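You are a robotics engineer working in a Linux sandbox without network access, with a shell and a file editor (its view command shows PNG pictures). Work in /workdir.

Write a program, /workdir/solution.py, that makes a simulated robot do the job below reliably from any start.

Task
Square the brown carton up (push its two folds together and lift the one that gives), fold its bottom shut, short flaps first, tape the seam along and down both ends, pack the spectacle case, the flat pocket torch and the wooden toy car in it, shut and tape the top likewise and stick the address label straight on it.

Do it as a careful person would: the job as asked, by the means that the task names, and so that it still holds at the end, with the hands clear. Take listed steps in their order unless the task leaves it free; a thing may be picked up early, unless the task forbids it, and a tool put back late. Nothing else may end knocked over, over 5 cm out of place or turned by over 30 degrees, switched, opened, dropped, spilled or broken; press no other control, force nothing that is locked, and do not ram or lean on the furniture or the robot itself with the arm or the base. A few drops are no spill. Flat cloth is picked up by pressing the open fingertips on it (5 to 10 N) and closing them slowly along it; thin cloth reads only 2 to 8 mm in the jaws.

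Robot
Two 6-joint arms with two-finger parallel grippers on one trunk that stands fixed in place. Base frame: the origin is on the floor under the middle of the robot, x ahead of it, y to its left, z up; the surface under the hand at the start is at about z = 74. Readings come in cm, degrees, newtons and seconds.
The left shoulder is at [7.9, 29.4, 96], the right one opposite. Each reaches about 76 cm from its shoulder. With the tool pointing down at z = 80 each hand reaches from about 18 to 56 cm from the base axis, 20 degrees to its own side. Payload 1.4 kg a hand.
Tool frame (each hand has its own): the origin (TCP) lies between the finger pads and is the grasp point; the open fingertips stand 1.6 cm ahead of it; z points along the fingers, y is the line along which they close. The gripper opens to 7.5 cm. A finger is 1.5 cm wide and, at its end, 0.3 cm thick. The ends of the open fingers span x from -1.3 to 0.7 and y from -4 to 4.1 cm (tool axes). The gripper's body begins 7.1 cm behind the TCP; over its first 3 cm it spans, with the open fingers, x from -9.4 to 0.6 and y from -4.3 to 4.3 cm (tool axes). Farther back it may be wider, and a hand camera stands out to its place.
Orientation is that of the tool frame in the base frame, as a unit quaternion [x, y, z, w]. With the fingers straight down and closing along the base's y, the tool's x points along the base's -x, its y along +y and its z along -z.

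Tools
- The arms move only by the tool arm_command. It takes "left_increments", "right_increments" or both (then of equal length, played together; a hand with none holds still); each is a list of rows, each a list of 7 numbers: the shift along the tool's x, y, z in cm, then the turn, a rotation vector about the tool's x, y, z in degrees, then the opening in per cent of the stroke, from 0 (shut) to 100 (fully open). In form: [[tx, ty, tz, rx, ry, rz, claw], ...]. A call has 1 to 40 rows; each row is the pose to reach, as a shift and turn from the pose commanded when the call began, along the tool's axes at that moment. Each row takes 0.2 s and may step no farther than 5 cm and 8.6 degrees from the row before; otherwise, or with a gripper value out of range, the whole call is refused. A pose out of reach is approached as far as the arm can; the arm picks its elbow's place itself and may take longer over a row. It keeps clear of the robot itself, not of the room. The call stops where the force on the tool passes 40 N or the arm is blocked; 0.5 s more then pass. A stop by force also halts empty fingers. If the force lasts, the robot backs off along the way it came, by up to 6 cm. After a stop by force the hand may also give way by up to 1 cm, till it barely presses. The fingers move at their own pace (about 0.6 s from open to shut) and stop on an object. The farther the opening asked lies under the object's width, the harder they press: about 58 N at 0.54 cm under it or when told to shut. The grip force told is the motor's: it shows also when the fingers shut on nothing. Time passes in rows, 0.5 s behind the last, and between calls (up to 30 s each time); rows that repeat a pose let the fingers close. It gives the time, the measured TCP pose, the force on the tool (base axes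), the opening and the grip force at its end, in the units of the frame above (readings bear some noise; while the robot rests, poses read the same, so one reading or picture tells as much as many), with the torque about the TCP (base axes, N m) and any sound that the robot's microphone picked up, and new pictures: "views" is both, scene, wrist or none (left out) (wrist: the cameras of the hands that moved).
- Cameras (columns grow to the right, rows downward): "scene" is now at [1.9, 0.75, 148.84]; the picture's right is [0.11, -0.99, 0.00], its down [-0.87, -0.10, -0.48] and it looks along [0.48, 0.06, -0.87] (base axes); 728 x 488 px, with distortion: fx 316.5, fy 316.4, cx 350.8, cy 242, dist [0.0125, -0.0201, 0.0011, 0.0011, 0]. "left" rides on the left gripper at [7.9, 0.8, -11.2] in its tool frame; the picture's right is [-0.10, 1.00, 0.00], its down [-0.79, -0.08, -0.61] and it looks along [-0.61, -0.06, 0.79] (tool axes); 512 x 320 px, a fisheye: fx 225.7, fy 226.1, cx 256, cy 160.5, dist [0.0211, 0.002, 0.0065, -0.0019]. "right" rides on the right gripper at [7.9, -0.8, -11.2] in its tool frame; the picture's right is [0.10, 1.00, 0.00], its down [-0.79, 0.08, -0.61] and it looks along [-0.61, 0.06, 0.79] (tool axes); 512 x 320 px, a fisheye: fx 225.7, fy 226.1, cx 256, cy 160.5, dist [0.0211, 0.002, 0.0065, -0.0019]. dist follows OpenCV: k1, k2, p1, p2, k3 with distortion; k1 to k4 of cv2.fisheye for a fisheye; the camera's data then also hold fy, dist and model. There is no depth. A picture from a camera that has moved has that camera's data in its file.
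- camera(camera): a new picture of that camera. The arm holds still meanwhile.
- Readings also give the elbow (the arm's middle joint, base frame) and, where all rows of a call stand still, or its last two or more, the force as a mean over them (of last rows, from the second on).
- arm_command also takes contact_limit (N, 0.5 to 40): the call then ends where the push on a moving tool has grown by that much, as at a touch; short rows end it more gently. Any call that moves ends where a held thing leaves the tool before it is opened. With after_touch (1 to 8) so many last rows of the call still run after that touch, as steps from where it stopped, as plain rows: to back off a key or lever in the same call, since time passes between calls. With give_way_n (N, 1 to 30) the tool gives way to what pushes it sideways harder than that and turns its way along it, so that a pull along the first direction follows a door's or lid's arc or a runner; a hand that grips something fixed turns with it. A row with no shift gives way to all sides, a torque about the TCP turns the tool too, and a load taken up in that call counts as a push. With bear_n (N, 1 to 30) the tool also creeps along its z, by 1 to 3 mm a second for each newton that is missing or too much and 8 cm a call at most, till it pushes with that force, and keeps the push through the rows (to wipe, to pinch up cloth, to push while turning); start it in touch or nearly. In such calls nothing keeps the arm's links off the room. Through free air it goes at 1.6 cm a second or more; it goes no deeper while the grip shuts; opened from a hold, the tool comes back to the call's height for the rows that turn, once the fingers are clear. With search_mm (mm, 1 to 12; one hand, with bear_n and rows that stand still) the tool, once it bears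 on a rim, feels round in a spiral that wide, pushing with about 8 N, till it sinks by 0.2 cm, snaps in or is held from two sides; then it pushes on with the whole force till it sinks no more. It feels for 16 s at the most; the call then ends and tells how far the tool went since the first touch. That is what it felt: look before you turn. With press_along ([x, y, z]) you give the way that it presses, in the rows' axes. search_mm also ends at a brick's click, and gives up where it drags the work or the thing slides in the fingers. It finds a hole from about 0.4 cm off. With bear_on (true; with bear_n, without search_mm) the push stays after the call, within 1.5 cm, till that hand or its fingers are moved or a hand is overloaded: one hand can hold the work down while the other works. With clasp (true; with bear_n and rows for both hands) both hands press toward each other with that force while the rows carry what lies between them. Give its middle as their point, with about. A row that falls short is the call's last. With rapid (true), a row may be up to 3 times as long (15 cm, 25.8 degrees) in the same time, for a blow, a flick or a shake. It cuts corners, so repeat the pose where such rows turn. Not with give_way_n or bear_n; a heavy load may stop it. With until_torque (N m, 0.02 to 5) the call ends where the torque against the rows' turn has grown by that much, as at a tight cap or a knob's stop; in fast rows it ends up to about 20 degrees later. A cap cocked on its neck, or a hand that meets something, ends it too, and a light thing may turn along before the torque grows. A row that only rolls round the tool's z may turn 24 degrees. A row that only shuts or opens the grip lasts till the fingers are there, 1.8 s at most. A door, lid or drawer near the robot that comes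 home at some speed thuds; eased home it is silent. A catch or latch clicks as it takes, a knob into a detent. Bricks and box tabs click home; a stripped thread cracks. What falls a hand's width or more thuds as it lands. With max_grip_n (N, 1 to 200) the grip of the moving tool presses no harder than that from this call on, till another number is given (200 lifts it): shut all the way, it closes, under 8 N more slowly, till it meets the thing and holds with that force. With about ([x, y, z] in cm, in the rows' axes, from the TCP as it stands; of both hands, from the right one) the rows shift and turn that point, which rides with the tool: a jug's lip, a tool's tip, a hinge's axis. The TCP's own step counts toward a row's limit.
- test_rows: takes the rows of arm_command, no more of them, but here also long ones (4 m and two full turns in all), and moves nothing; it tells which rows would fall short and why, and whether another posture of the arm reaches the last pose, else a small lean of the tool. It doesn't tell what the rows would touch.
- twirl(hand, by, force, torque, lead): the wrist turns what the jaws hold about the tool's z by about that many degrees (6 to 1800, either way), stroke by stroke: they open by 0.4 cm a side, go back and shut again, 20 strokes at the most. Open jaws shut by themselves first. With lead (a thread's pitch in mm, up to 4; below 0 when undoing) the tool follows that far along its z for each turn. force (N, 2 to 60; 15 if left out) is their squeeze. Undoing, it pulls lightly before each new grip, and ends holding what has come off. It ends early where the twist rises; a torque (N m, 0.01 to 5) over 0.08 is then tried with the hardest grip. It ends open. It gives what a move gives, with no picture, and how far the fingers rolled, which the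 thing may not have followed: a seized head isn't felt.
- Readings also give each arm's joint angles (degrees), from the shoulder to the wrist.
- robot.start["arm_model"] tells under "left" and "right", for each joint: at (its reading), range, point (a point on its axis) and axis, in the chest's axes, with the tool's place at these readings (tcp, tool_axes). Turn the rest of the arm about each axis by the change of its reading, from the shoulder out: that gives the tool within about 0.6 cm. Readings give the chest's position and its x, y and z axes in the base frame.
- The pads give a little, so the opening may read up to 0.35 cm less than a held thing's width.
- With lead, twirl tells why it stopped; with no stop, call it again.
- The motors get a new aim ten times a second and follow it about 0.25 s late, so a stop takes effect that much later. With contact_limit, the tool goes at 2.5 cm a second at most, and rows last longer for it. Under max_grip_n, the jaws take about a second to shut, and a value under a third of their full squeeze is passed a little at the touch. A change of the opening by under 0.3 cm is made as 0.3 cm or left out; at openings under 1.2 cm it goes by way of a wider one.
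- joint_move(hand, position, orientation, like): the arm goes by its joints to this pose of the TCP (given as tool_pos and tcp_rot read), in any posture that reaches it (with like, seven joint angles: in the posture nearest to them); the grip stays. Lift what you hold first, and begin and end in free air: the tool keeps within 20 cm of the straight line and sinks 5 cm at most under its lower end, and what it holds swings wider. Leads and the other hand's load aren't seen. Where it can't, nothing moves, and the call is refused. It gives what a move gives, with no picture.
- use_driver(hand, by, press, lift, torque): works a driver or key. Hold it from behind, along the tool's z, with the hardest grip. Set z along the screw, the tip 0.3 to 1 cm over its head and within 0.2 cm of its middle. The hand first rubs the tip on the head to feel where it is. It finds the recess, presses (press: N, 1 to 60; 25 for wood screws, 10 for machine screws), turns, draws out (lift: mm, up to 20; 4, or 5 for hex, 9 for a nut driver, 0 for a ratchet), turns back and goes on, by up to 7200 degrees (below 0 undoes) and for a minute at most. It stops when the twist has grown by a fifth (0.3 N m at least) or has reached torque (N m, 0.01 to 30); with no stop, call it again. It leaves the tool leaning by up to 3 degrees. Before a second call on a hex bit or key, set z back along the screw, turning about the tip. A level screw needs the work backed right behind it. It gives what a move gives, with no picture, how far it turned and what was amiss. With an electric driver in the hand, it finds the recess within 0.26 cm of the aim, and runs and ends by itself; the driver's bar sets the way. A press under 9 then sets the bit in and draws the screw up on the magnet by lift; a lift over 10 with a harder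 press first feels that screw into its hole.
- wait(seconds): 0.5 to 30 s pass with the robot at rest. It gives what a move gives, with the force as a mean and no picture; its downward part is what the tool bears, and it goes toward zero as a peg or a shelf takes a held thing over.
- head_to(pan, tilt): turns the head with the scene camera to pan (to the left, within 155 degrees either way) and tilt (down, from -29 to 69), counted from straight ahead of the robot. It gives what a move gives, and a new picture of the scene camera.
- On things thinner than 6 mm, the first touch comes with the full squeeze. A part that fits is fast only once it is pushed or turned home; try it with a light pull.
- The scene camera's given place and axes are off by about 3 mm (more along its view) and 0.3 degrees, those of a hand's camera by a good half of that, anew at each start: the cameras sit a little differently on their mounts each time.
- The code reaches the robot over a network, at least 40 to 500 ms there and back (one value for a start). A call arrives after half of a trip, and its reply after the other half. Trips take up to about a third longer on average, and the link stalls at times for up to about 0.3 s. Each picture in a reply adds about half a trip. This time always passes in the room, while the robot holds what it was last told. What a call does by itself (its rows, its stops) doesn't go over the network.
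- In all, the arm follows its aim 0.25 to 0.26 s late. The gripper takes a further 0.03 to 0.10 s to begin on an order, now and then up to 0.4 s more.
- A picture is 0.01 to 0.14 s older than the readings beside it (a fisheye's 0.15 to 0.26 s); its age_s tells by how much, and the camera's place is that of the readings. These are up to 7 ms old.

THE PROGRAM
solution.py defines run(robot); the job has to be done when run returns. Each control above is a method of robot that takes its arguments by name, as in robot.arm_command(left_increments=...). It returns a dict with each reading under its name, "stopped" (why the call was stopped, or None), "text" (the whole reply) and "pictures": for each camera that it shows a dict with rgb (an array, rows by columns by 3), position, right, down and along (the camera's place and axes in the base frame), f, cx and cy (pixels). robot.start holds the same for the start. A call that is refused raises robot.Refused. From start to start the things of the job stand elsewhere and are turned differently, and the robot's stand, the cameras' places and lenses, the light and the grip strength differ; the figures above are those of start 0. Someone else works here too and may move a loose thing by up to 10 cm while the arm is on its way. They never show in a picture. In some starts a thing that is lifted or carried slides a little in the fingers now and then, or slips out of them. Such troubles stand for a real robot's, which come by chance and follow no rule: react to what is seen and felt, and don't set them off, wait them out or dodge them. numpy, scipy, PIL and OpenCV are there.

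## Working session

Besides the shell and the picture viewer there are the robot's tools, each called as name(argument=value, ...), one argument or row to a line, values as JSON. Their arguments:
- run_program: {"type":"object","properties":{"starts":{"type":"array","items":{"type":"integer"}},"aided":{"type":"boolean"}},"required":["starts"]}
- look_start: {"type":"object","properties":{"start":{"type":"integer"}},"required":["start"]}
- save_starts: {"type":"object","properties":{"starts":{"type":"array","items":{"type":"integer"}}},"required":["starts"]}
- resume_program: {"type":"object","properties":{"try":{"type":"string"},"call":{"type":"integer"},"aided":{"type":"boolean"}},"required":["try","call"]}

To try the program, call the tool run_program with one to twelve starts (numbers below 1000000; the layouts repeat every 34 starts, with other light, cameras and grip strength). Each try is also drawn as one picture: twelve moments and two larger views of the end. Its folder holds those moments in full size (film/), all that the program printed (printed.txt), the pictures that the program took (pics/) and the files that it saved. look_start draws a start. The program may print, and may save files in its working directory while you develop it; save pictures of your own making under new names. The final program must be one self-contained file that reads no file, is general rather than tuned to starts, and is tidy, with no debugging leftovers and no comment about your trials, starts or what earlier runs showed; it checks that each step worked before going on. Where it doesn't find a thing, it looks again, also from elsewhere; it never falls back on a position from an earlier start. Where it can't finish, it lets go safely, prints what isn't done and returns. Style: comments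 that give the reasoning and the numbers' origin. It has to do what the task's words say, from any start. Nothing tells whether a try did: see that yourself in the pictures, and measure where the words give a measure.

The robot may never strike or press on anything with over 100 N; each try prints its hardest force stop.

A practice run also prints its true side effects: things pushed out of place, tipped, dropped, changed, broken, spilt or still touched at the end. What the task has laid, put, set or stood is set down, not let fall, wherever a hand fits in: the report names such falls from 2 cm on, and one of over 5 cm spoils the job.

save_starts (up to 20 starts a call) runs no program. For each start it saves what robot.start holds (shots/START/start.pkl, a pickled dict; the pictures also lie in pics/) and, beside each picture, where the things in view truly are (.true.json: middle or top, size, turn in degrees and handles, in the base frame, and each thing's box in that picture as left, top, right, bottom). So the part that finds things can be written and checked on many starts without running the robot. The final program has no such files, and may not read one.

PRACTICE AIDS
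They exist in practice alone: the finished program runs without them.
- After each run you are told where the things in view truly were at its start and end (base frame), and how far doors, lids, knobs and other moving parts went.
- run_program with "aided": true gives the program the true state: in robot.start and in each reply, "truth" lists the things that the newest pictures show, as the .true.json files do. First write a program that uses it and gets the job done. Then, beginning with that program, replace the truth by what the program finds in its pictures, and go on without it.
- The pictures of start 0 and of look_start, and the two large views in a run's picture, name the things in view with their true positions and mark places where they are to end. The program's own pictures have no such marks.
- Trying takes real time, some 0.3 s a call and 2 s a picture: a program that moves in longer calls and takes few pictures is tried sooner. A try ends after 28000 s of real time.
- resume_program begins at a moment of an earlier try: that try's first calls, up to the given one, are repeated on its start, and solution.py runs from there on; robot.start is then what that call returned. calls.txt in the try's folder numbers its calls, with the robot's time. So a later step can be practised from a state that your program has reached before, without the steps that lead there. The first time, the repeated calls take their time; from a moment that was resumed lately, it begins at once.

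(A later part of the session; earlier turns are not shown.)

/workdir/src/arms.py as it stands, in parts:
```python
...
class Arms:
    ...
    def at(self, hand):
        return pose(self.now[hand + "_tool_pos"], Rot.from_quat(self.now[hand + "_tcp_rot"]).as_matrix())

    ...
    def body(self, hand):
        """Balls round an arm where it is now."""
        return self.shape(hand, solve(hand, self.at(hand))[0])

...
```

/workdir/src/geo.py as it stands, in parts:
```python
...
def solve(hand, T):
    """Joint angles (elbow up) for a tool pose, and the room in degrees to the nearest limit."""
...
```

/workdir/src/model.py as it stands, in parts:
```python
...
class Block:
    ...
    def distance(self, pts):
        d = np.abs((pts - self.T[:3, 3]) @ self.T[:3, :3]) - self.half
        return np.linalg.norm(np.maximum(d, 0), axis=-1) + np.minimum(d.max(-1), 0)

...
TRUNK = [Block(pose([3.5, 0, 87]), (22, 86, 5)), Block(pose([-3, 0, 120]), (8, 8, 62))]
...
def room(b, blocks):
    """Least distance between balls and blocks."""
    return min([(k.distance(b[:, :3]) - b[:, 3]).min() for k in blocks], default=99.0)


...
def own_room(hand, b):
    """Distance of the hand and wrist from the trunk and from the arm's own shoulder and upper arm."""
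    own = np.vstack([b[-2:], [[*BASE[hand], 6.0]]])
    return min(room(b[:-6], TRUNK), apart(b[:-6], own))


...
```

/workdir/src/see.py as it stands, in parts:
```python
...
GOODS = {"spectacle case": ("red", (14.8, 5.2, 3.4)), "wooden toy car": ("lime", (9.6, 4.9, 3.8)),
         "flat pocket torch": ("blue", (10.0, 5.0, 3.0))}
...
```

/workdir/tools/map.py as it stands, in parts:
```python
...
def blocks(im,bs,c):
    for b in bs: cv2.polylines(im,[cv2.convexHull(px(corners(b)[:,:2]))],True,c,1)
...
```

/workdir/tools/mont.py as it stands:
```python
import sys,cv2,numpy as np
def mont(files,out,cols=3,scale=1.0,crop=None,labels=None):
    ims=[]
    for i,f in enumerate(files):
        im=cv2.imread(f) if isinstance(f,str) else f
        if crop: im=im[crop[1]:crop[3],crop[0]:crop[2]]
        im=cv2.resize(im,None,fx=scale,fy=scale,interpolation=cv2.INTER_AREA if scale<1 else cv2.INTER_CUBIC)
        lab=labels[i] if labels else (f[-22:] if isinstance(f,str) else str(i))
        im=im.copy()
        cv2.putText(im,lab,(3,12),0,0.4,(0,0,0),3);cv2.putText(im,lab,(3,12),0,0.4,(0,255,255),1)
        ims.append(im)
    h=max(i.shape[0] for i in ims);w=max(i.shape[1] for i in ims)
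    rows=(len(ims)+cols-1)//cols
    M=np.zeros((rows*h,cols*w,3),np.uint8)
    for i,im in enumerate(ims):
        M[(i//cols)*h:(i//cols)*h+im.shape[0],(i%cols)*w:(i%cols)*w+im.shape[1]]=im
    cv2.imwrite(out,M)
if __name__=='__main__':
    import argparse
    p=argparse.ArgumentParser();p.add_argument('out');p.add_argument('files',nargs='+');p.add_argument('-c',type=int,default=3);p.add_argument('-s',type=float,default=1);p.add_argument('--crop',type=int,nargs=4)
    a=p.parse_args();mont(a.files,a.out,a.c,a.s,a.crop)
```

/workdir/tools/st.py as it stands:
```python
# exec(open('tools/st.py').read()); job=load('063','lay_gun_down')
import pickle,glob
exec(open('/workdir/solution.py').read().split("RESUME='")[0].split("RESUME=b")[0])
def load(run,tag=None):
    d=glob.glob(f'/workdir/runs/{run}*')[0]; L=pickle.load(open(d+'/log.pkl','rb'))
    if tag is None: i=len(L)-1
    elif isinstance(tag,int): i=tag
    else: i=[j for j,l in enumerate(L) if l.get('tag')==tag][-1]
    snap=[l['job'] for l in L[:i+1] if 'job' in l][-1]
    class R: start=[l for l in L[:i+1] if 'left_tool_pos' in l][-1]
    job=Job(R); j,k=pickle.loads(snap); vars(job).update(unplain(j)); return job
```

run_program(
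  starts=[3,0,8,14],
  aided=true,
)

```text
start 3: the program ran to its end; ended at 79 s after 39 calls; force stops 0; side effects: lost carton back bottom is still touched; picture: runs/066_start3/film.png
truly, at the start (base frame, cm): brown carton middle [47.0, -17.0, 74.2], turned -90.0 degrees; spectacle case middle [41.6, 19.4, 75.7], turned -20.0 degrees; brown carton inside top [42.5, -17.0, 82.3], turned -90.0 degrees; flat pocket torch middle [54.1, 8.8, 75.5], turned -91.0 degrees; wooden toy car middle [31.1, 7.2, 75.9], turned 86.0 degrees; address label middle [66.5, 8.0, 81.5], turned -90.0 degrees; brown carton front bottom flap middle [37.9, -17.0, 74.2], turned to 0.0 degrees (shut 90.0, open 0.0); brown carton left bottom flap middle [38.3, -14.0, 74.8], turned to 0.0 degrees (shut 90.0, open 0.0); brown carton back bottom flap middle [37.9, -33.0, 75.1], turned to 0.0 degrees (shut 90.0, open 0.0); brown carton left wall middle [47.0, -14.0, 74.8], turned to 2.0 degrees (shut 90.0, open 0.0); brown carton back wall middle [47.0, -33.0, 75.1], turned to 178.0 degrees (shut 90.0, open 0.0); brown carton left top flap middle [55.7, -14.0, 74.8], turned to 0.0 degrees (shut 90.0, open 0.0); brown carton front top flap middle [56.1, -17.0, 74.2], turned to 0.0 degrees (shut 90.0, open 0.0); brown carton back top flap middle [56.1, -33.0, 75.1], turned to 0.0 degrees (shut 90.0, open 0.0)
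truly, at the end (base frame, cm): brown carton middle [38.9, -12.6, 87.3], turned -57.0 degrees; spectacle case middle [41.6, 19.4, 75.7], turned -20.0 degrees; brown carton inside top [45.8, -8.0, 91.6], turned -57.0 degrees; flat pocket torch middle [54.1, 8.8, 75.5], turned -91.0 degrees; wooden toy car middle [31.1, 7.2, 75.9], turned 86.0 degrees; address label middle [66.5, 8.0, 81.5], turned -90.0 degrees; brown carton back bottom flap middle [53.4, -19.5, 96.4], turned to 3.4 degrees (shut 90.0, open 0.0); brown carton back wall middle [53.4, -19.6, 87.3], turned to 150.1 degrees (shut 90.0, open 0.0); brown carton front bottom flap middle [39.0, -12.3, 96.4], turned to 0.2 degrees (shut 90.0, open 0.0); brown carton left bottom flap middle [40.3, -6.5, 95.9], turned to 0.0 degrees (shut 90.0, open 0.0); brown carton left wall middle [40.2, -6.7, 87.1], turned to 29.9 degrees (shut 90.0, open 0.0); brown carton back top flap middle [53.3, -19.8, 78.2], turned to -0.0 degrees (shut 90.0, open 0.0); brown carton front top flap middle [38.9, -12.7, 78.2], turned to 2.8 degrees (shut 90.0, open 0.0); brown carton left top flap middle [40.1, -6.9, 78.4], turned to -0.9 degrees (shut 90.0, open 0.0); label feeder middle [69.1, 8.0, 77.7], turned -90.0 degrees; carton leaflet middle [84.9, -31.0, 87.3], turned -90.0 degrees
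truly, parts that move: brown carton front bottom flap turns from 90 (shut) to 0 (open) degrees: 0 at the start, 0 to 0.2 on the way, 0.2 at the end; brown carton left bottom flap turns from 90 (shut) to 0 (open) degrees: 0 at the start, 0 to 0 on the way, 0 at the end; brown carton back bottom flap turns from 90 (shut) to 0 (open) degrees: 0 at the start, -2.5 to 3.4 on the way, 3.4 at the end; brown carton left wall turns from 90 (shut) to 0 (open) degrees: 2 at the start, 2 to 106.5 on the way, 29.9 at the end; brown carton back wall turns from 90 (shut) to 0 (open) degrees: 178 at the start, 73.5 to 178 on the way, 150.1 at the end; brown carton left top flap turns from 90 (shut) to 0 (open) degrees: 0 at the start, -0.9 to 0.9 on the way, -0.9 at the end; brown carton front top flap turns from 90 (shut) to 0 (open) degrees: 0 at the start, 0 to 2.8 on the way, 2.8 at the end; brown carton back top flap turns from 90 (shut) to 0 (open) degrees: 0 at the start, 0 to 0 on the way, -0 at the end

start 0: the program ran to its end; ended at 61 s after 39 calls; force stops 1, the hardest at 41 N; side effects: lost carton right is still touched; picture: runs/066_start0/film.png
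truly, at the start (base frame, cm): brown carton middle [37.0, -12.0, 74.2], turned -90.0 degrees; spectacle case middle [32.8, 26.2, 75.7], turned -44.0 degrees; brown carton inside top [32.5, -12.0, 82.3], turned -90.0 degrees; flat pocket torch middle [51.1, 25.9, 75.5], turned 157.0 degrees; wooden toy car middle [27.4, 6.9, 75.9], turned -165.0 degrees; address label middle [56.5, 13.0, 81.5], turned -90.0 degrees; brown carton left bottom flap middle [28.3, -9.0, 74.8], turned to 0.0 degrees (shut 90.0, open 0.0); brown carton front bottom flap middle [27.9, -12.0, 74.2], turned to 0.0 degrees (shut 90.0, open 0.0); brown carton left wall middle [37.0, -9.0, 74.8], turned to 2.0 degrees (shut 90.0, open 0.0); brown carton back bottom flap middle [27.9, -28.0, 75.1], turned to 0.0 degrees (shut 90.0, open 0.0); label feeder middle [59.1, 13.0, 77.7], turned -90.0 degrees; brown carton left top flap middle [45.7, -9.0, 74.8], turned to 0.0 degrees (shut 90.0, open 0.0); brown carton back wall middle [37.0, -28.0, 75.1], turned to 178.0 degrees (shut 90.0, open 0.0); brown carton front top flap middle [46.1, -12.0, 74.2], turned to 0.0 degrees (shut 90.0, open 0.0); brown carton back top flap middle [46.1, -28.0, 75.1], turned to 0.0 degrees (shut 90.0, open 0.0)
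truly, at the end (base frame, cm): brown carton middle [37.0, -9.8, 74.2], turned -91.0 degrees; spectacle case middle [32.8, 26.2, 75.7], turned -44.0 degrees; brown carton inside top [32.5, -9.7, 82.4], turned -91.0 degrees; flat pocket torch middle [51.1, 25.9, 75.5], turned 157.0 degrees; wooden toy car middle [25.3, 12.7, 75.9], turned -125.0 degrees; address label middle [56.5, 13.0, 81.5], turned -90.0 degrees; brown carton right wall middle [36.7, -28.8, 74.5], turned to 2.0 degrees (shut 90.0, open 0.0); brown carton left wall middle [37.0, -6.7, 74.8], turned to 2.0 degrees (shut 90.0, open 0.0); brown carton left bottom flap middle [28.3, -6.6, 74.8], turned to 0.0 degrees (shut 90.0, open 0.0); brown carton back wall middle [36.8, -25.7, 75.1], turned to 178.0 degrees (shut 90.0, open 0.0); brown carton right bottom flap middle [28.0, -28.6, 74.5], turned to -0.0 degrees (shut 90.0, open 0.0); brown carton left top flap middle [45.8, -6.9, 74.8], turned to 0.0 degrees (shut 90.0, open 0.0); brown carton back top flap middle [45.9, -25.9, 75.1], turned to 0.0 degrees (shut 90.0, open 0.0); brown carton front bottom flap middle [27.8, -9.6, 74.2], turned to 0.0 degrees (shut 90.0, open 0.0); brown carton back bottom flap middle [27.6, -25.6, 75.1], turned to 0.0 degrees (shut 90.0, open 0.0); brown carton front top flap middle [46.1, -9.9, 74.2], turned to 0.0 degrees (shut 90.0, open 0.0)
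truly, parts that move: brown carton left bottom flap turns from 90 (shut) to 0 (open) degrees: 0 at the start, 0 to 0 on the way, 0 at the end; brown carton front bottom flap turns from 90 (shut) to 0 (open) degrees: 0 at the start, 0 to 0 on the way, 0 at the end; brown carton left wall turns from 90 (shut) to 0 (open) degrees: 2 at the start, 2 to 2 on the way, 2 at the end; brown carton back bottom flap turns from 90 (shut) to 0 (open) degrees: 0 at the start, 0 to 0 on the way, 0 at the end; brown carton left top flap turns from 90 (shut) to 0 (open) degrees: 0 at the start, 0 to 0 on the way, 0 at the end; brown carton back wall turns from 90 (shut) to 0 (open) degrees: 178 at the start, 178 to 178 on the way, 178 at the end; brown carton front top flap turns from 90 (shut) to 0 (open) degrees: 0 at the start, 0 to 0 on the way, 0 at the end; brown carton back top flap turns from 90 (shut) to 0 (open) degrees: 0 at the start, 0 to 0 on the way, 0 at the end

start 8: the program ran to its end; ended at 77 s after 32 calls; force stops 1, the hardest at 43 N; side effects: none; picture: runs/066_start8/film.png
truly, at the start (base frame, cm): brown carton middle [52.0, -17.0, 74.2], turned -90.0 degrees; spectacle case middle [45.7, 24.6, 75.7], turned 23.0 degrees; brown carton inside top [47.5, -17.0, 82.3], turned -90.0 degrees; flat pocket torch middle [55.4, -1.6, 75.5], turned -163.0 degrees; wooden toy car middle [50.3, 13.2, 75.9], turned -11.0 degrees; address label middle [71.5, 8.0, 81.5], turned -90.0 degrees; brown carton left bottom flap middle [43.3, -14.0, 74.8], turned to 0.0 degrees (shut 90.0, open 0.0); brown carton front bottom flap middle [42.9, -17.0, 74.2], turned to 0.0 degrees (shut 90.0, open 0.0); brown carton back bottom flap middle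 [42.9, -33.0, 75.1], turned to 0.0 degrees (shut 90.0, open 0.0); brown carton left wall middle [52.0, -14.0, 74.8], turned to 2.0 degrees (shut 90.0, open 0.0); brown carton back wall middle [52.0, -33.0, 75.1], turned to 178.0 degrees (shut 90.0, open 0.0); brown carton left top flap middle [60.7, -14.0, 74.8], turned to 0.0 degrees (shut 90.0, open 0.0); brown carton front top flap middle [61.1, -17.0, 74.2], turned to 0.0 degrees (shut 90.0, open 0.0); brown carton back top flap middle [61.1, -33.0, 75.1], turned to 0.0 degrees (shut 90.0, open 0.0)
truly, at the end (base frame, cm): brown carton middle [52.1, -15.2, 74.2], turned -91.0 degrees; spectacle case middle [45.7, 24.6, 75.7], turned 23.0 degrees; brown carton inside top [47.6, -15.1, 82.3], turned -91.0 degrees; flat pocket torch middle [40.0, 3.6, 75.5], turned -180.0 degrees; wooden toy car middle [50.3, 13.2, 75.9], turned -11.0 degrees; address label middle [71.5, 8.0, 81.5], turned -90.0 degrees; brown carton left wall middle [52.1, -12.2, 74.8], turned to 2.0 degrees (shut 90.0, open 0.0); brown carton right wall middle [51.8, -34.2, 74.5], turned to 2.0 degrees (shut 90.0, open 0.0); brown carton left bottom flap middle [43.4, -12.0, 74.8], turned to 0.0 degrees (shut 90.0, open 0.0); brown carton back wall middle [51.9, -31.2, 75.1], turned to 178.0 degrees (shut 90.0, open 0.0); brown carton left top flap middle [60.9, -12.3, 74.8], turned to 0.0 degrees (shut 90.0, open 0.0); brown carton right bottom flap middle [43.1, -34.1, 74.5], turned to 0.0 degrees (shut 90.0, open 0.0); brown carton front bottom flap middle [42.9, -15.0, 74.2], turned to 0.0 degrees (shut 90.0, open 0.0); brown carton back top flap middle [61.0, -31.3, 75.1], turned to 0.0 degrees (shut 90.0, open 0.0); brown carton back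 bottom flap middle [42.7, -31.0, 75.1], turned to 0.0 degrees (shut 90.0, open 0.0); blue tape gun middle [55.4, -61.6, 76.9], turned 10.0 degrees
truly, parts that move: brown carton left bottom flap turns from 90 (shut) to 0 (open) degrees: 0 at the start, 0 to 0 on the way, 0 at the end; brown carton front bottom flap turns from 90 (shut) to 0 (open) degrees: 0 at the start, 0 to 0 on the way, 0 at the end; brown carton back bottom flap turns from 90 (shut) to 0 (open) degrees: 0 at the start, 0 to 0 on the way, 0 at the end; brown carton left wall turns from 90 (shut) to 0 (open) degrees: 2 at the start, 2 to 2 on the way, 2 at the end; brown carton back wall turns from 90 (shut) to 0 (open) degrees: 178 at the start, 178 to 178 on the way, 178 at the end; brown carton left top flap turns from 90 (shut) to 0 (open) degrees: 0 at the start, 0 to 0 on the way, 0 at the end; brown carton front top flap turns from 90 (shut) to 0 (open) degrees: 0 at the start, 0 to 0 on the way, 0 at the end; brown carton back top flap turns from 90 (shut) to 0 (open) degrees: 0 at the start, 0 to 0 on the way, 0 at the end

start 14: the program ran to its end; ended at 542 s after 222 calls; force stops 0; side effects: none; picture: runs/066_start14/film.png
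truly, at the start (base frame, cm): brown carton middle [50.5, -13.2, 74.2], turned -97.0 degrees; spectacle case middle [51.3, 35.7, 75.7], turned 123.0 degrees; brown carton inside top [46.1, -12.7, 82.3], turned -97.0 degrees; flat pocket torch middle [54.3, 10.9, 75.5], turned 149.0 degrees; wooden toy car middle [41.7, 20.2, 75.9], turned -150.0 degrees; address label middle [67.1, 25.5, 81.5], turned -74.0 degrees; brown carton left bottom flap middle [42.2, -9.2, 74.8], turned to 0.0 degrees (shut 90.0, open 0.0); brown carton front bottom flap middle [41.5, -12.1, 74.2], turned to 0.0 degrees (shut 90.0, open 0.0); brown carton back bottom flap middle [39.6, -28.0, 75.1], turned to 0.0 degrees (shut 90.0, open 0.0); brown carton left wall middle [50.9, -10.2, 74.8], turned to 2.0 degrees (shut 90.0, open 0.0); brown carton right bottom flap middle [39.6, -31.1, 74.5], turned to -0.0 degrees (shut 90.0, open 0.0); brown carton back wall middle [48.6, -29.1, 75.1], turned to 178.0 degrees (shut 90.0, open 0.0); brown carton left top flap middle [59.6, -11.3, 74.8], turned to 0.0 degrees (shut 90.0, open 0.0); brown carton front top flap middle [59.6, -14.3, 74.2], turned to 0.0 degrees (shut 90.0, open 0.0); brown carton back top flap middle [57.7, -30.2, 75.1], turned to 0.0 degrees (shut 90.0, open 0.0)
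truly, at the end (base frame, cm): brown carton middle [34.4, -10.9, 90.5], turned 47.0 degrees; brown carton inside top [31.1, -7.9, 82.4], turned 47.0 degrees; wooden toy car middle [41.7, 20.2, 75.9], turned -150.0 degrees; brown carton left top flap middle [33.4, -25.0, 82.3], turned to 1.1 degrees (shut 90.0, open 0.0)
truly, parts that move: brown carton left bottom flap turns from 90 (shut) to 0 (open) degrees: 0 at the start, 0 to 94.6 on the way, 85.9 at the end; brown carton front bottom flap turns from 90 (shut) to 0 (open) degrees: 0 at the start, -38.7 to 72.5 on the way, 35.3 at the end; brown carton back bottom flap turns from 90 (shut) to 0 (open) degrees: 0 at the start, -13.5 to 69.4 on the way, 35.6 at the end; brown carton left wall turns from 90 (shut) to 0 (open) degrees: 2 at the start, 2 to 130.7 on the way, 92.3 at the end; brown carton right bottom flap turns from 90 (shut) to 0 (open) degrees: -0 at the start, -0 to 109.5 on the way, 88.5 at the end; brown carton back wall turns from 90 (shut) to 0 (open) degrees: 178 at the start, 49.3 to 178 on the way, 87.7 at the end; brown carton left top flap turns from 90 (shut) to 0 (open) degrees: 0 at the start, -5.5 to 1.1 on the way, 1.1 at the end; brown carton front top flap turns from 90 (shut) to 0 (open) degrees: 0 at the start, -0.5 to 3.1 on the way, 0.3 at the end
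```

```bash
cd /workdir && ./show 066 210 70
```

```text
## 066_start0
== survey #3 t8 cpu1
== moved wooden toy car #14 t27 cpu2
== moved tape gun #25 t42 cpu2
#38 t58 l [35.8  2.  76.1] e [-7.   0.6 -0.1] 11 F [-0.  4.  8.] w 0.0 stopped in row 9 (left hand): the force on the tool passed its limit at 41 N (the readings stopped in row 9 (left hand): the force on the t
#38 t58 r [ 37.1 -38.6  75.2] e [-12.8  -1.    0.2] 10 F [ 1. -1. -2.] w 0.0 stopped in row 9 (left hand): the force on the tool passed its limit at 41 N (the readings stopped in row 9 (left hand): the force on
FAILED Stopped('a move was stopped: stopped in row 9 (left hand): the force on the tool passed its limit at 41 N (the readings are from after the stop); the commanded pose is now the measured one') ['square_up:
## 066_start14
== survey #3 t9 cpu1
   seen [ 49.9 -24.   74.8] -96 3 moved [-0.6 -4.6] err [ 0.7  0.2 -0. ] 0 true shear [2.0] tilt 0
== moved tape gun #41 t79 cpu2
   seen [ 49.6 -27.3  74.7] -95 3 moved [-0.5 -4.9] err [ 0.7  0.2 -0. ] 0 true shear [2.0] tilt 0
   seen [ 49.8 -26.4  79.5] -93 40 moved [-0.  -0.7] err [ 0.8  0.1 -0. ] 0 true shear [40.3] tilt 0
== square_up #89 t171 cpu4
   seen [ 49.7 -26.3  79.6] -93 41 moved [-0.   0.1] err [ 0.8  0.1 -0. ] 0 true shear [40.3] tilt 0
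== stand_up #95 t191 cpu5
   seen [ 45.6 -18.9  87. ] -58 51 moved [-0.4 -3. ] err [ 1.5  0.7 -1.7] -6 true shear [49.1] tilt 97
   seen [ 47.6 -23.6  87. ] -54 86 moved [ 0.6 -1. ] err [ 0.9  0.2 -0. ] 0 true shear [85.9] tilt 90
== set_square #110 t236 cpu7
== bend_right_flap #118 t262 cpu7
   seen [ 47.9 -24.2  87. ] -54 84 moved [ 0.4 -0.6] err [ 1.   0.1 -0. ] 0 true shear [83.8] tilt 90
== iron_right_flap #123 t283 cpu7
   seen [ 48.2 -23.8  87. ] -56 90 moved [0.2 0.4] err [ 1.1 -0.1 -0. ] 0 true shear [87.5] tilt 90
   seen [ 49.2 -23.6  87. ] -57 90 moved [1.  0.1] err [ 1.3 -0.5 -0.2] 0 true shear [86.2] tilt 90
   seen [ 47.  -22.7  87. ] -57 90 moved [ 0.  -0.1] err [ 1.2 -0.4 -0. ] -1 true shear [86.2] tilt 90
== push_left_flap #134 t313 cpu9
   seen [ 46.5 -21.9  87. ] -55 90 moved [-0.5  0.9] err [ 1.  -0.1 -0.2] 0 true shear [87.2] tilt 90
== spread_near_flap #142 t328 cpu9
   seen [ 46.2 -22.2  87. ] -55 90 moved [-0.3 -0.4] err [ 1.1 -0.2 -0.2] -1 true shear [86.1] tilt 90
== hold_short_flaps #145 t338 cpu9
== finish_long_flap #153 t368 cpu10
   seen [ 48.  -20.5  87. ] -46 90 moved [1.8 1.7] err [ 0.9  0.  -0. ] 0 true shear [87.7] tilt 90
== finish_long_flap #162 t395 cpu10
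== shut_end #166 t405 cpu10
   seen [ 44.9 -25.7  87. ] -37 90 moved [-3.1 -5.2] err [ 0.6  0.1 -0. ] 1 true shear [89.6] tilt 90
  !! margin 181 right -1.5 [-23.  61. -76.  75.  70. -52.] draw_tape
  !! margin 189 left -4.3 [ 92.   7. -19.  92.  -2.  10.] draw_tape
#189 t456 l [  6.4  56.5 107.3] e [ 1.7 -1.2 -1.6] 0 F [ 0. -1. -1.] w 3.1  left hand out of reach, approached as far as the arm can: row 4 (row 4: joint 4 at its end (1 is at the shoulder); short by 2.6 cm and
== draw_tape #208 t504 cpu11
   carton not seen
   carton not seen
FAILED Failed('lost sight of the carton') ['tape_seam:1889', 'see_again:1537']
## 066_start3
== survey #3 t8 cpu1
   seen [ 46.9 -23.3  79.5] -90 40 moved [ 0.  -0.3] err [-0.1  0.2 -0. ] 0 true shear [39.5] tilt 0
== square_up #23 t46 cpu2
   seen [ 46.9 -23.3  79.5] -90 40 moved [-0.  0.] err [-0.1  0.2 -0. ] 0 true shear [39.5] tilt 0
   seen [ 52.6 -23.3  79.9] -86 44 moved [5.7 0. ] err [-0.   0.2 -0. ] 0 true shear [43.6] tilt 0
#33 t65 l [ 35.7 -27.3  85.9] e [-0.2 -0.1  0.3] 5 F [-1.  2.  3.] w 7.49  left hand out of reach, approached as far as the arm can: row 7 (row 7: the arm would meet the robot's body; short by 0.3 cm and 5.0 de
   seen [ 52.6 -23.3  79.9] -86 44 moved [-0.  0.] err [-0.   0.2 -0. ] 0 true shear [43.6] tilt 0
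#35 t67 l [ 41.9 -26.6  85.8] e [-0.1  0.2 -0.4] 1 F [-1.  1. -1.] w 7.49  the left forearm leant on something, up to 7 N
== stand_up #37 t76 cpu3
   seen [ 46.3 -16.   87. ] -59 31 moved [1.4 0.9] err [ 0.2  0.1 -0.2] -2 true shear [29.9] tilt 92
  plan -2.2 take the near flap (8, 15, 1) r mate@0=-1.9
FAILED Failed('found no way to take the near flap') ['set_square:1562', 'take_near_flap:1522']
## 066_start8
== survey #3 t8 cpu1
== moved flat pocket torch #16 t33 cpu1
#17 t40 l [55.4  1.8 83.1] e [4.2 3.7 1.6] 8 F [11. 12.  6.] w 0.0  left hand out of reach, approached as far as the arm can: row 29 (row 29: the arm would meet the other arm; short by 3.7 cm and 5.0 degrees)
#18 t42 r [36.8  2.3 82.3] e [-14.8  49.2   0.8] 40 F [-12. -13.  -6.] w 0.0  right hand out of reach, approached as far as the arm can: row 1 (row 1: the arm would meet the other arm; short by 0.9 cm and 8.0 d
#20 t48 l [ 10.2  52.9 106.7] e [ 0.8 -0.9  2.8] 4 F [ 0.  1. -0.] w 0.0  left hand out of reach, approached as far as the arm can: row 25 (row 25: joint 4 at its end (1 is at the shoulder); short by 2.6 cm and
#31 t73 l [50.8 -3.5 76.6] e [-0.3 -0.3  0.1] 1 F [ 2. -1. -0.] w 0.0 stopped in row 6 (right hand): the force on the tool passed its limit at 43 N (the reading stopped in row 6 (right hand): the force on the t
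#31 t73 r [ 52.3 -45.6  75.8] e [ 0.7  0.5 -1. ] 4 F [-1. -3.  9.] w 0.0 stopped in row 6 (right hand): the force on the tool passed its limit at 43 N (the reading stopped in row 6 (right hand): the force on th
FAILED Stopped('a move was stopped: stopped in row 6 (right hand): the force on the tool passed its limit at 43 N (the readings are from after the stop); the commanded pose is now the measured one') ['square_up
```

```bash
cd /workdir && cat tools/lg.py; ./py tools/lg.py 066_start0 26 39 | cut -c1-130;  ./py tools/lg.py 066_start8 21 32 | cut -c1-130; ./py tools/lg.py 066_start14 4 24 | cut -c1-130
```

```text
# ./py tools/lg.py RUN [i j]: tips, tool z, commands and forces of a run's log
import sys,pickle,glob,numpy as np
exec(open('/workdir/src/geo.py').read()); TIP=vec(-0.3,0,1.6); np.set_printoptions(precision=1,suppress=True,linewidth=200)
L=pickle.load(open(glob.glob(f'/workdir/runs/{sys.argv[1]}*')[0]+'/log.pkl','rb'))
a,b=(int(sys.argv[2]),int(sys.argv[3])) if len(sys.argv)>3 else (0,len(L))
for i in range(a,min(b+1,len(L))):
    r=L[i]
    for h in HANDS:
        if h+'_cmd' in r:
            T=pose(r[h+'_tool_pos'],Rot.from_quat(r[h+'_tcp_rot']).as_matrix()); C=r[h+'_cmd']; z=T[:3,2]
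            print(i,f"t{r['t']:.0f}",h[0],'tip',apply(T,TIP),'lag',apply(T,TIP)-apply(C,TIP),'az %.0f p %.0f'%(bearing(z),90-acos(-z[2])),'y',T[:3,1],'F',np.round(r[h+'_ft_force']),'w',r[h+'_grip_width'],r.get('tag',''))
26 t45 l tip [36.7  2.1 80.2] lag [-0.2  0.2 -0. ] az -59 p 55 y [ 0.1  0.9 -0.5] F [-2.  1.  0.] w 0.0 
27 t47 r tip [ 37.5 -41.8  80.2] lag [ 0.2 -0.1 -0. ] az 73 p 59 y [-0.1  0.9  0.5] F [-0. -1.  0.] w 0.0 
29 t49 l tip [36.9  1.6 75.6] lag [-0.1 -0.1  0. ] az -59 p 54 y [ 0.2  0.9 -0.5] F [-0.  1.  1.] w 0.0 
29 t49 r tip [ 37.1 -41.6  75.6] lag [-0.1  0.  -0. ] az 75 p 58 y [-0.1  0.9  0.5] F [-1.  1.  0.] w 0.0 
30 t50 l tip [36.9  1.6 75.4] lag [-0.1 -0.   0.1] az -59 p 54 y [ 0.2  0.9 -0.5] F [0. 1. 1.] w 0.0 
30 t50 r tip [ 37.1 -41.6  75.4] lag [-0.2  0.   0. ] az 75 p 58 y [-0.1  0.9  0.5] F [-2.  1.  1.] w 0.0 
31 t51 l tip [36.9  1.7 75.1] lag [-0.1  0.   0.1] az -59 p 54 y [ 0.2  0.9 -0.5] F [-0. -0.  1.] w 0.0 
31 t51 r tip [ 37.1 -41.6  75. ] lag [-0.1 -0.   0. ] az 75 p 58 y [-0.1  0.9  0.5] F [-0.  2.  1.] w 0.0 
32 t52 l tip [36.8  1.7 74.9] lag [-0.2  0.   0.2] az -59 p 54 y [ 0.2  0.9 -0.5] F [-1.  2.  7.] w 0.0 
32 t52 r tip [ 37.1 -41.6  74.7] lag [-0.1 -0.  -0. ] az 75 p 58 y [-0.1  0.9  0.5] F [-1.  0.  1.] w 0.0 
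33 t52 r tip [ 37.1 -41.7  74.4] lag [-0.1 -0.   0. ] az 75 p 58 y [-0.1  0.9  0.5] F [-1.  1.  1.] w 0.0 
34 t53 r tip [ 37.1 -41.7  74.2] lag [-0.1 -0.   0. ] az 75 p 58 y [-0.1  0.9  0.5] F [-0. -0.  1.] w 0.0 
35 t54 r tip [ 37.2 -41.6  73.9] lag [-0.  0.  0.] az 75 p 58 y [-0.1  0.9  0.5] F [-2.  1.  0.] w 0.0 
36 t55 r tip [ 37.1 -41.6  73.7] lag [-0.1 -0.   0.1] az 75 p 58 y [-0.1  0.9  0.5] F [-1.  1.  4.] w 0.0 
37 t56 r tip [ 37.1 -41.6  73.6] lag [-0.1  0.1  0.4] az 75 p 58 y [-0.1  0.9  0.5] F [-1. -1.  8.] w 0.0 
38 t58 l tip [36.6  1.3 74.8] lag [-7.1  0.6 -0.2] az -56 p 60 y [ 0.1  0.9 -0.4] F [-0.  4.  8.] w 0.0 
38 t58 r tip [ 37.6 -37.7  74. ] lag [-12.7  -1.    0.2] az 77 p 56 y [-0.1  0.8  0.5] F [ 1. -1. -2.] w 0.0 
21 t54 r tip [ 10.  -52.4  89.3] lag [  0.5   2.  -13. ] az -6 p 80 y [1.  0.1 0.2] F [ 1. -1.  1.] w 0.0 
23 t60 l tip [51.  -4.1 80.8] lag [-0.7 -1.1  0.6] az -73 p 58 y [ 0.1  0.9 -0.5] F [-2.  1.  0.] w 0.0 
24 t64 r tip [ 55.9 -42.5  75.8] lag [ 3.5  4.1 -4.4] az 46 p 49 y [-0.2  0.9  0.4] F [-2.  1.  0.] w 0.0 
26 t67 l tip [51.8 -3.2 75.7] lag [-0.6 -1.3  0.7] az -73 p 58 y [ 0.1  0.9 -0.5] F [-1.  1. -1.] w 0.0 
26 t67 r tip [ 53.3 -45.6  75.7] lag [ 3.4  4.4 -5.4] az 49 p 61 y [-0.1  0.9  0.3] F [ 2. -0. -0.] w 0.0 
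27 t68 l tip [51.7 -3.2 75.3] lag [-0.7 -1.3  0.7] az -73 p 58 y [ 0.1  0.9 -0.5] F [ 1. -0.  1.] w 0.0 
27 t68 r tip [ 53.2 -45.7  75.3] lag [ 3.4  4.4 -5.4] az 49 p 61 y [-0.1  0.9  0.3] F [-2.  1.  0.] w 0.0 
28 t69 l tip [51.7 -3.2 75.1] lag [-0.7 -1.3  0.7] az -73 p 58 y [ 0.1  0.9 -0.5] F [0. 0. 1.] w 0.0 
28 t69 r tip [ 53.3 -45.6  75.1] lag [ 3.4  4.4 -5.4] az 49 p 61 y [-0.1  0.9  0.3] F [-0.  0. -0.] w 0.0 
29 t70 l tip [51.6 -3.3 75. ] lag [-0.7 -1.4  0.9] az -73 p 58 y [ 0.1  0.9 -0.5] F [-1.  2.  4.] w 0.0 
29 t70 r tip [ 53.3 -45.6  74.8] lag [ 3.4  4.4 -5.3] az 49 p 61 y [-0.1  0.9  0.3] F [-1.  1.  2.] w 0.0 
30 t71 l tip [51.5 -3.4 74.9] lag [-0.8 -1.4  1.2] az -74 p 58 y [ 0.1  0.9 -0.5] F [-4.  3.  6.] w 0.0 
30 t71 r tip [ 53.3 -45.6  74.6] lag [ 3.4  4.5 -5.2] az 49 p 61 y [-0.1  0.9  0.3] F [-4.  2.  5.] w 0.0 
31 t73 l tip [51.4 -4.3 75.3] lag [-0.3 -0.3  0.1] az -73 p 58 y [ 0.1  0.9 -0.5] F [ 2. -1. -0.] w 0.0 
31 t73 r tip [ 53.2 -45.1  74.6] lag [ 0.7  0.6 -0.9] az 47 p 60 y [-0.1  0.9  0.4] F [-1. -3.  9.] w 0.0 
4 t15 l tip [52.6  0.7 80.4] lag [-0.   0.   0.2] az -79 p 59 y [ 0.2  0.9 -0.5] F [-2.  0.  0.] w 0.0 
5 t19 r tip [ 48.  -42.8  80.4] lag [-0.1 -0.1  0.2] az 67 p 59 y [-0.5  0.8  0.3] F [-2.  2.  2.] w 0.0 
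7 t21 l tip [52.8  0.7 75.7] lag [ 0.  -0.   0.2] az -79 p 59 y [ 0.2  0.9 -0.5] F [ 0. -0. -0.] w 0.0 
7 t21 r tip [ 48.2 -42.6  75.6] lag [-0.  -0.   0.1] az 67 p 59 y [-0.5  0.8  0.3] F [-1.  1.  2.] w 0.0 
8 t22 l tip [52.8  0.8 75.4] lag [0.  0.  0.3] az -79 p 59 y [ 0.2  0.9 -0.5] F [ 1. -0.  2.] w 0.0 
8 t22 r tip [ 48.2 -42.6  75.4] lag [ 0.  -0.1  0.2] az 67 p 59 y [-0.5  0.8  0.3] F [-1. -0.  2.] w 0.0 
9 t23 l tip [52.8  0.8 75.1] lag [0.  0.1 0.2] az -79 p 59 y [ 0.2  0.9 -0.5] F [-2.  0.  1.] w 0.0 
9 t23 r tip [ 48.2 -42.6  75. ] lag [ 0.  -0.   0.2] az 67 p 59 y [-0.5  0.8  0.3] F [0. 0. 1.] w 0.0 
10 t24 l tip [52.8  0.7 74.8] lag [0.  0.  0.3] az -79 p 59 y [ 0.2  0.9 -0.5] F [-1. -0.  1.] w 0.0 
10 t24 r tip [ 48.2 -42.6  74.8] lag [-0.  -0.   0.3] az 67 p 59 y [-0.5  0.8  0.3] F [ 1. -1.  1.] w 0.0 
11 t24 l tip [52.8  0.7 74.5] lag [ 0.1 -0.   0.3] az -79 p 59 y [ 0.2  0.9 -0.5] F [-1.  1.  1.] w 0.0 
11 t24 r tip [ 48.2 -42.6  74.4] lag [-0.  -0.   0.1] az 67 p 59 y [-0.5  0.8  0.3] F [-2.  1.  2.] w 0.0 
12 t25 l tip [52.8  0.8 74.2] lag [0.1 0.  0.2] az -79 p 59 y [ 0.2  0.9 -0.5] F [-0. -0.  1.] w 0.0 
12 t25 r tip [ 48.1 -42.6  74.3] lag [-0.1 -0.   0.4] az 67 p 59 y [-0.5  0.8  0.3] F [-2. -0.  6.] w 0.0 
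13 t26 l tip [52.8  0.8 73.9] lag [0.1 0.1 0.2] az -79 p 59 y [ 0.2  0.9 -0.5] F [-2.  1.  1.] w 0.0 
13 t26 r tip [ 48.1 -42.6  74.3] lag [-0.1  0.   0.6] az 67 p 59 y [-0.5  0.8  0.3] F [-2. -1. 10.] w 0.0 
14 t27 l tip [52.8  0.8 73.6] lag [0.1 0.1 0.3] az -79 p 59 y [ 0.2  0.9 -0.5] F [-2.  1.  2.] w 0.0 
15 t28 l tip [52.7  0.6 73.6] lag [-0.1 -0.1  0.6] az -80 p 58 y [ 0.2  0.8 -0.5] F [-2.  2.  4.] w 0.0 
16 t29 l tip [52.6  0.6 73.6] lag [-0.1 -0.1  0.8] az -81 p 57 y [ 0.2  0.8 -0.5] F [0. 2. 8.] w 0.0 
17 t30 l tip [52.5 -0.3 73.9] lag [-0.   0.   0.1] az -80 p 58 y [ 0.2  0.8 -0.5] F [-1.  0.  1.] w 0.0 
17 t30 r tip [ 48.2 -41.8  75. ] lag [ 0.1 -0.1 -0.2] az 67 p 59 y [-0.5  0.8  0.3] F [ 2. -0. -1.] w 0.0 
18 t31 l tip [52.5 -0.4 73.9] lag [-0.  -0.1  0.2] az -80 p 58 y [ 0.2  0.8 -0.5] F [ 0. -0. -0.] w 0.0 
18 t31 r tip [ 48.2 -41.8  75.1] lag [ 0.  -0.1 -0.2] az 67 p 59 y [-0.5  0.8  0.3] F [ 2. -2. -1.] w 0.0 
19 t32 l tip [52.4 -0.3 73.8] lag [-0.2 -0.   0.1] az -80 p 58 y [ 0.2  0.8 -0.5] F [ 2. -1. -0.] w 0.0 
19 t32 r tip [ 48.2 -41.8  75.1] lag [ 0.  -0.1 -0.3] az 67 p 59 y [-0.5  0.8  0.3] F [ 2. -1. -2.] w 0.0 
20 t34 l tip [52.3 -2.6 74. ] lag [ 0.2  1.7 -0.9] az -80 p 58 y [ 0.2  0.8 -0.5] F [2. 7. 0.] w 0.0 
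20 t34 r tip [ 48.2 -39.4  75.5] lag [ 0.2 -1.9 -0.6] az 69 p 58 y [-0.5  0.8  0.4] F [ 0. -7.  2.] w 0.0 
22 t45 l tip [52.3 -3.2 74.1] lag [ 0.1 -0.   0.1] az -84 p 50 y [ 0.2  0.8 -0.6] F [-1.  1.  0.] w 0.0 
22 t45 r tip [ 50.2 -19.5  90.6] lag [-0.1  0.1  0.1] az 69 p 57 y [-0.5  0.8  0.4] F [ 0. -1.  0.] w 0.0 
23 t48 l tip [52.3 -2.7 73.8] lag [ 0.  -0.1  0.1] az -79 p 58 y [ 0.2  0.8 -0.5] F [ 3. -2. -0.] w 0.0 
23 t48 r tip [ 48.6 -36.1  84.7] lag [-0.2  0.   0.1] az 67 p 59 y [-0.5  0.8  0.3] F [-3.  1. -0.] w 0.0 
24 t50 l tip [50.8  0.4 80.6] lag [ 0.2  0.1 -0.1] az -79 p 58 y [ 0.2  0.9 -0.5] F [ 4. -0. -1.] w 0.0 
24 t50 r tip [ 46.3 -39.1  91.4] lag [-0.1 -0.1 -0.2] az 68 p 58 y [-0.5  0.8  0.3] F [-0.  0. -1.] w 0.0 
```

```bash
cd /workdir && ./py tools/lg.py 066_start3 23 38 | cut -c1-130; ls runs/066_start3/pics | grep scene.png | tr '\n' ' '; ./py tools/mont.py view/a.png $(ls runs/066_start3/pics/*scene.png | sed -n '4,7p') -c 2 -s 1.3 --crop 150 100 600 420
```

```text
24 t49 r tip [  9.5 -54.3 102.2] lag [ 0.1  0.  -0.1] az -82 p 80 y [ 1.   0.1 -0. ] F [ 0. -0. -0.] w 0.0 
25 t53 l tip [ 30.3 -25.1  84.4] lag [-0.1 -0.1  0.1] az -72 p 24 y [0.8 0.  0.6] F [1. 0. 2.] w 7.49 
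27 t56 l tip [ 38.9 -25.   88.4] lag [-0.1  0.1 -0.6] az -71 p 25 y [0.8 0.  0.6] F [-1.  2. -1.] w 7.49 
28 t58 l tip [ 38.8 -25.1  88.6] lag [-0.2 -0.  -0.4] az -72 p 25 y [0.8 0.  0.6] F [ 2. -2. -1.] w 0.0 
29 t60 l tip [ 38.9 -25.1  88.7] lag [-0.1 -0.  -0.3] az -72 p 25 y [0.8 0.  0.6] F [ 1. -0. -1.] w 7.49 
30 t61 l tip [ 30.3 -25.1  84. ] lag [-0.1 -0.  -0.3] az -72 p 25 y [ 0.8 -0.   0.6] F [ 2. -1. -1.] w 7.49 
31 t62 l tip [ 30.2 -25.   84. ] lag [-0.2 -0.  -0.4] az -72 p 25 y [ 0.8 -0.   0.6] F [ 1. -2. -1.] w 7.49 
33 t65 l tip [ 36.3 -28.8  85.8] lag [-0.3 -0.1  0.2] az -58 p 4 y [0.2 0.  1. ] F [-1.  2.  3.] w 7.49 
35 t67 l tip [ 42.6 -28.1  85.7] lag [-0.1  0.2 -0.4] az -56 p 3 y [ 0.1 -0.   1. ] F [-1.  1. -1.] w 7.49 
36 t69 l tip [ 42.5 -28.2  85.8] lag [-0.1  0.1 -0.3] az -56 p 3 y [ 0.1 -0.   1. ] F [ 1. -1. -0.] w 0.26 
37 t76 l tip [ 52.6 -17.6  98.1] lag [ 0.4 -0.4  0.8] az -57 p 28 y [0.8 0.5 0. ] F [ 4. -3.  6.] w 0.26 stand_up
000_scene.png 004_scene.png 008_scene.png 029_scene.png 033_scene.png 040_scene.png 042_scene.png 047_scene.png 048_scene.png 
```

View /workdir/view/a.png

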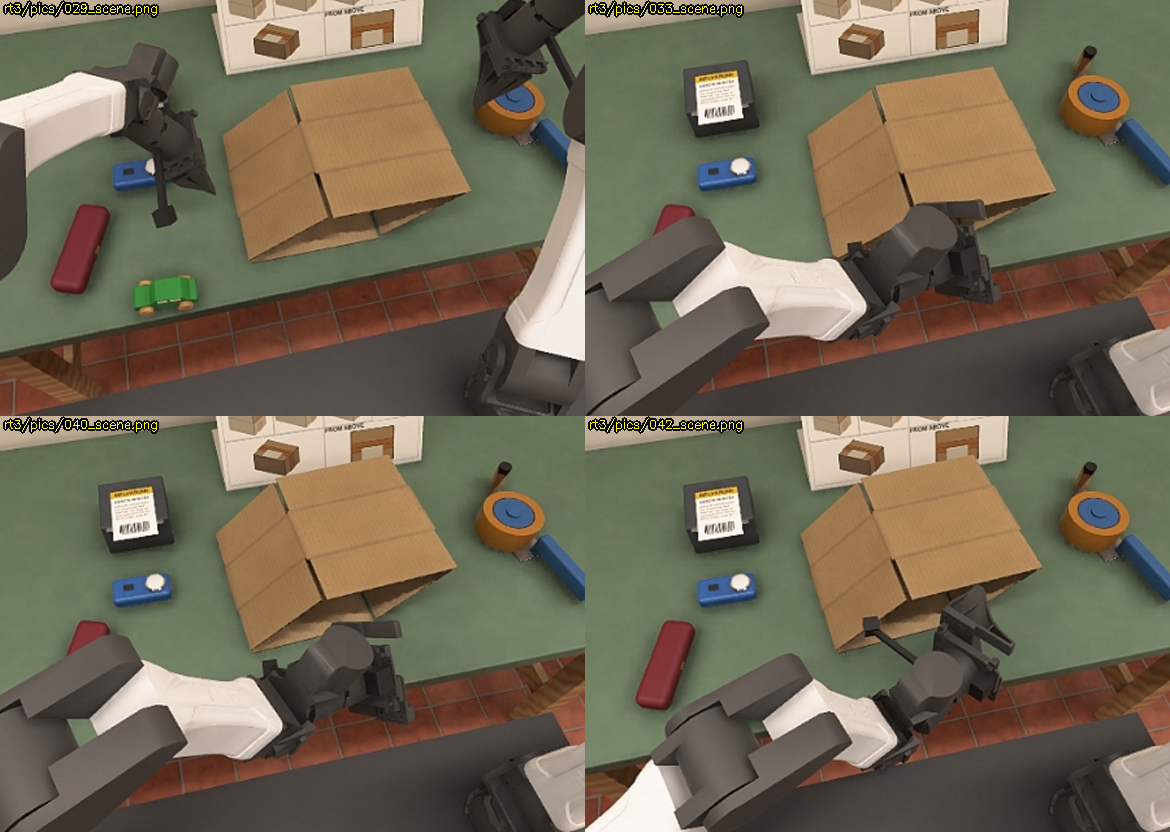

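```bash
cd /workdir && cat > /tmp/a.py <<'EOF'
exec(open('/workdir/tools/st.py').read())
for i in (25,27,33,35,36):
    job=load('066_start3',i); q=solve('left',job.at('left'))[0]; b=job.body('left')
    d=TRUNK[0].distance(b[:,:3])-b[:,3]
    print(i,q.round(),'own',round(own_room('left',b),1),'plate',d[-8:],d[:-8].min().round(1),'wrist',b[-7,:3],'motor',b[-8,:3],'carton',room(b[-8:],job.carton.blocks()).round(1),'goods',[round(room(b,job.blocks[n]),1) for n in GOODS],'table',(b[:,2]-b[:,3]-74).min().round(1))
print(job.now['text'][:0]); L=pickle.load(open('/workdir/runs/066_start3/log.pkl','rb')); print(L[33]['text'].split('\n')[0][:400]); print([l for l in L[35]['text'].split('\n') if 'leant' in l])
EOF
./py /tmp/a.py
```

```text
25 [-67.  43.  15. -34.  -4.  40.] own 5.1 plate [11.9  5.8 20.4 17.  12.8  9.  12.2 17. ] 5.1 wrist [20.6 -5.1 97.9] motor [ 24.2 -14.  101.2] carton 16.1 goods [np.float64(26.6), np.float64(10.9), np.float64(23.0)] table 7.4
27 [-58.  44.   1. -19. -12.  44.] own 14.1 plate [21.2 14.1 20.1 18.4 16.2 14.7 12.  16.8] 14.4 wrist [ 28.1  -5.7 102.1] motor [ 33.2 -13.9 105.3] carton 17.5 goods [np.float64(25.0), np.float64(14.1), np.float64(18.6)] table 11.6
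33 [-69.  63.   2. -60.  12.  80.] own 1.6 plate [ 7.1  1.6 13.   9.2  4.8  1.6  8.5 11.5] 4.7 wrist [20.6 -8.7 88.4] motor [ 23.4 -16.1  94.8] carton 15.1 goods [np.float64(28.3), np.float64(12.9), np.float64(21.8)] table 6.6
35 [-63.  68.  -6. -58.   7.  86.] own 6.6 plate [12.   6.6 11.4  8.5  5.7  5.1  7.5 10. ] 10.5 wrist [25.6 -8.7 87.4] motor [ 29.2 -15.6  94. ] carton 10.1 goods [np.float64(25.8), np.float64(10.6), np.float64(18.4)] table 6.3
36 [-63.  68.  -6. -58.   7.  86.] own 6.6 plate [12.   6.6 11.4  8.5  5.7  5.   7.5 10. ] 10.5 wrist [25.6 -8.8 87.4] motor [ 29.1 -15.7  94. ] carton 10.1 goods [np.float64(25.9), np.float64(10.7), np.float64(18.5)] table 7.9

t: 65.0
['the left forearm leant on something, up to 7 N']
```

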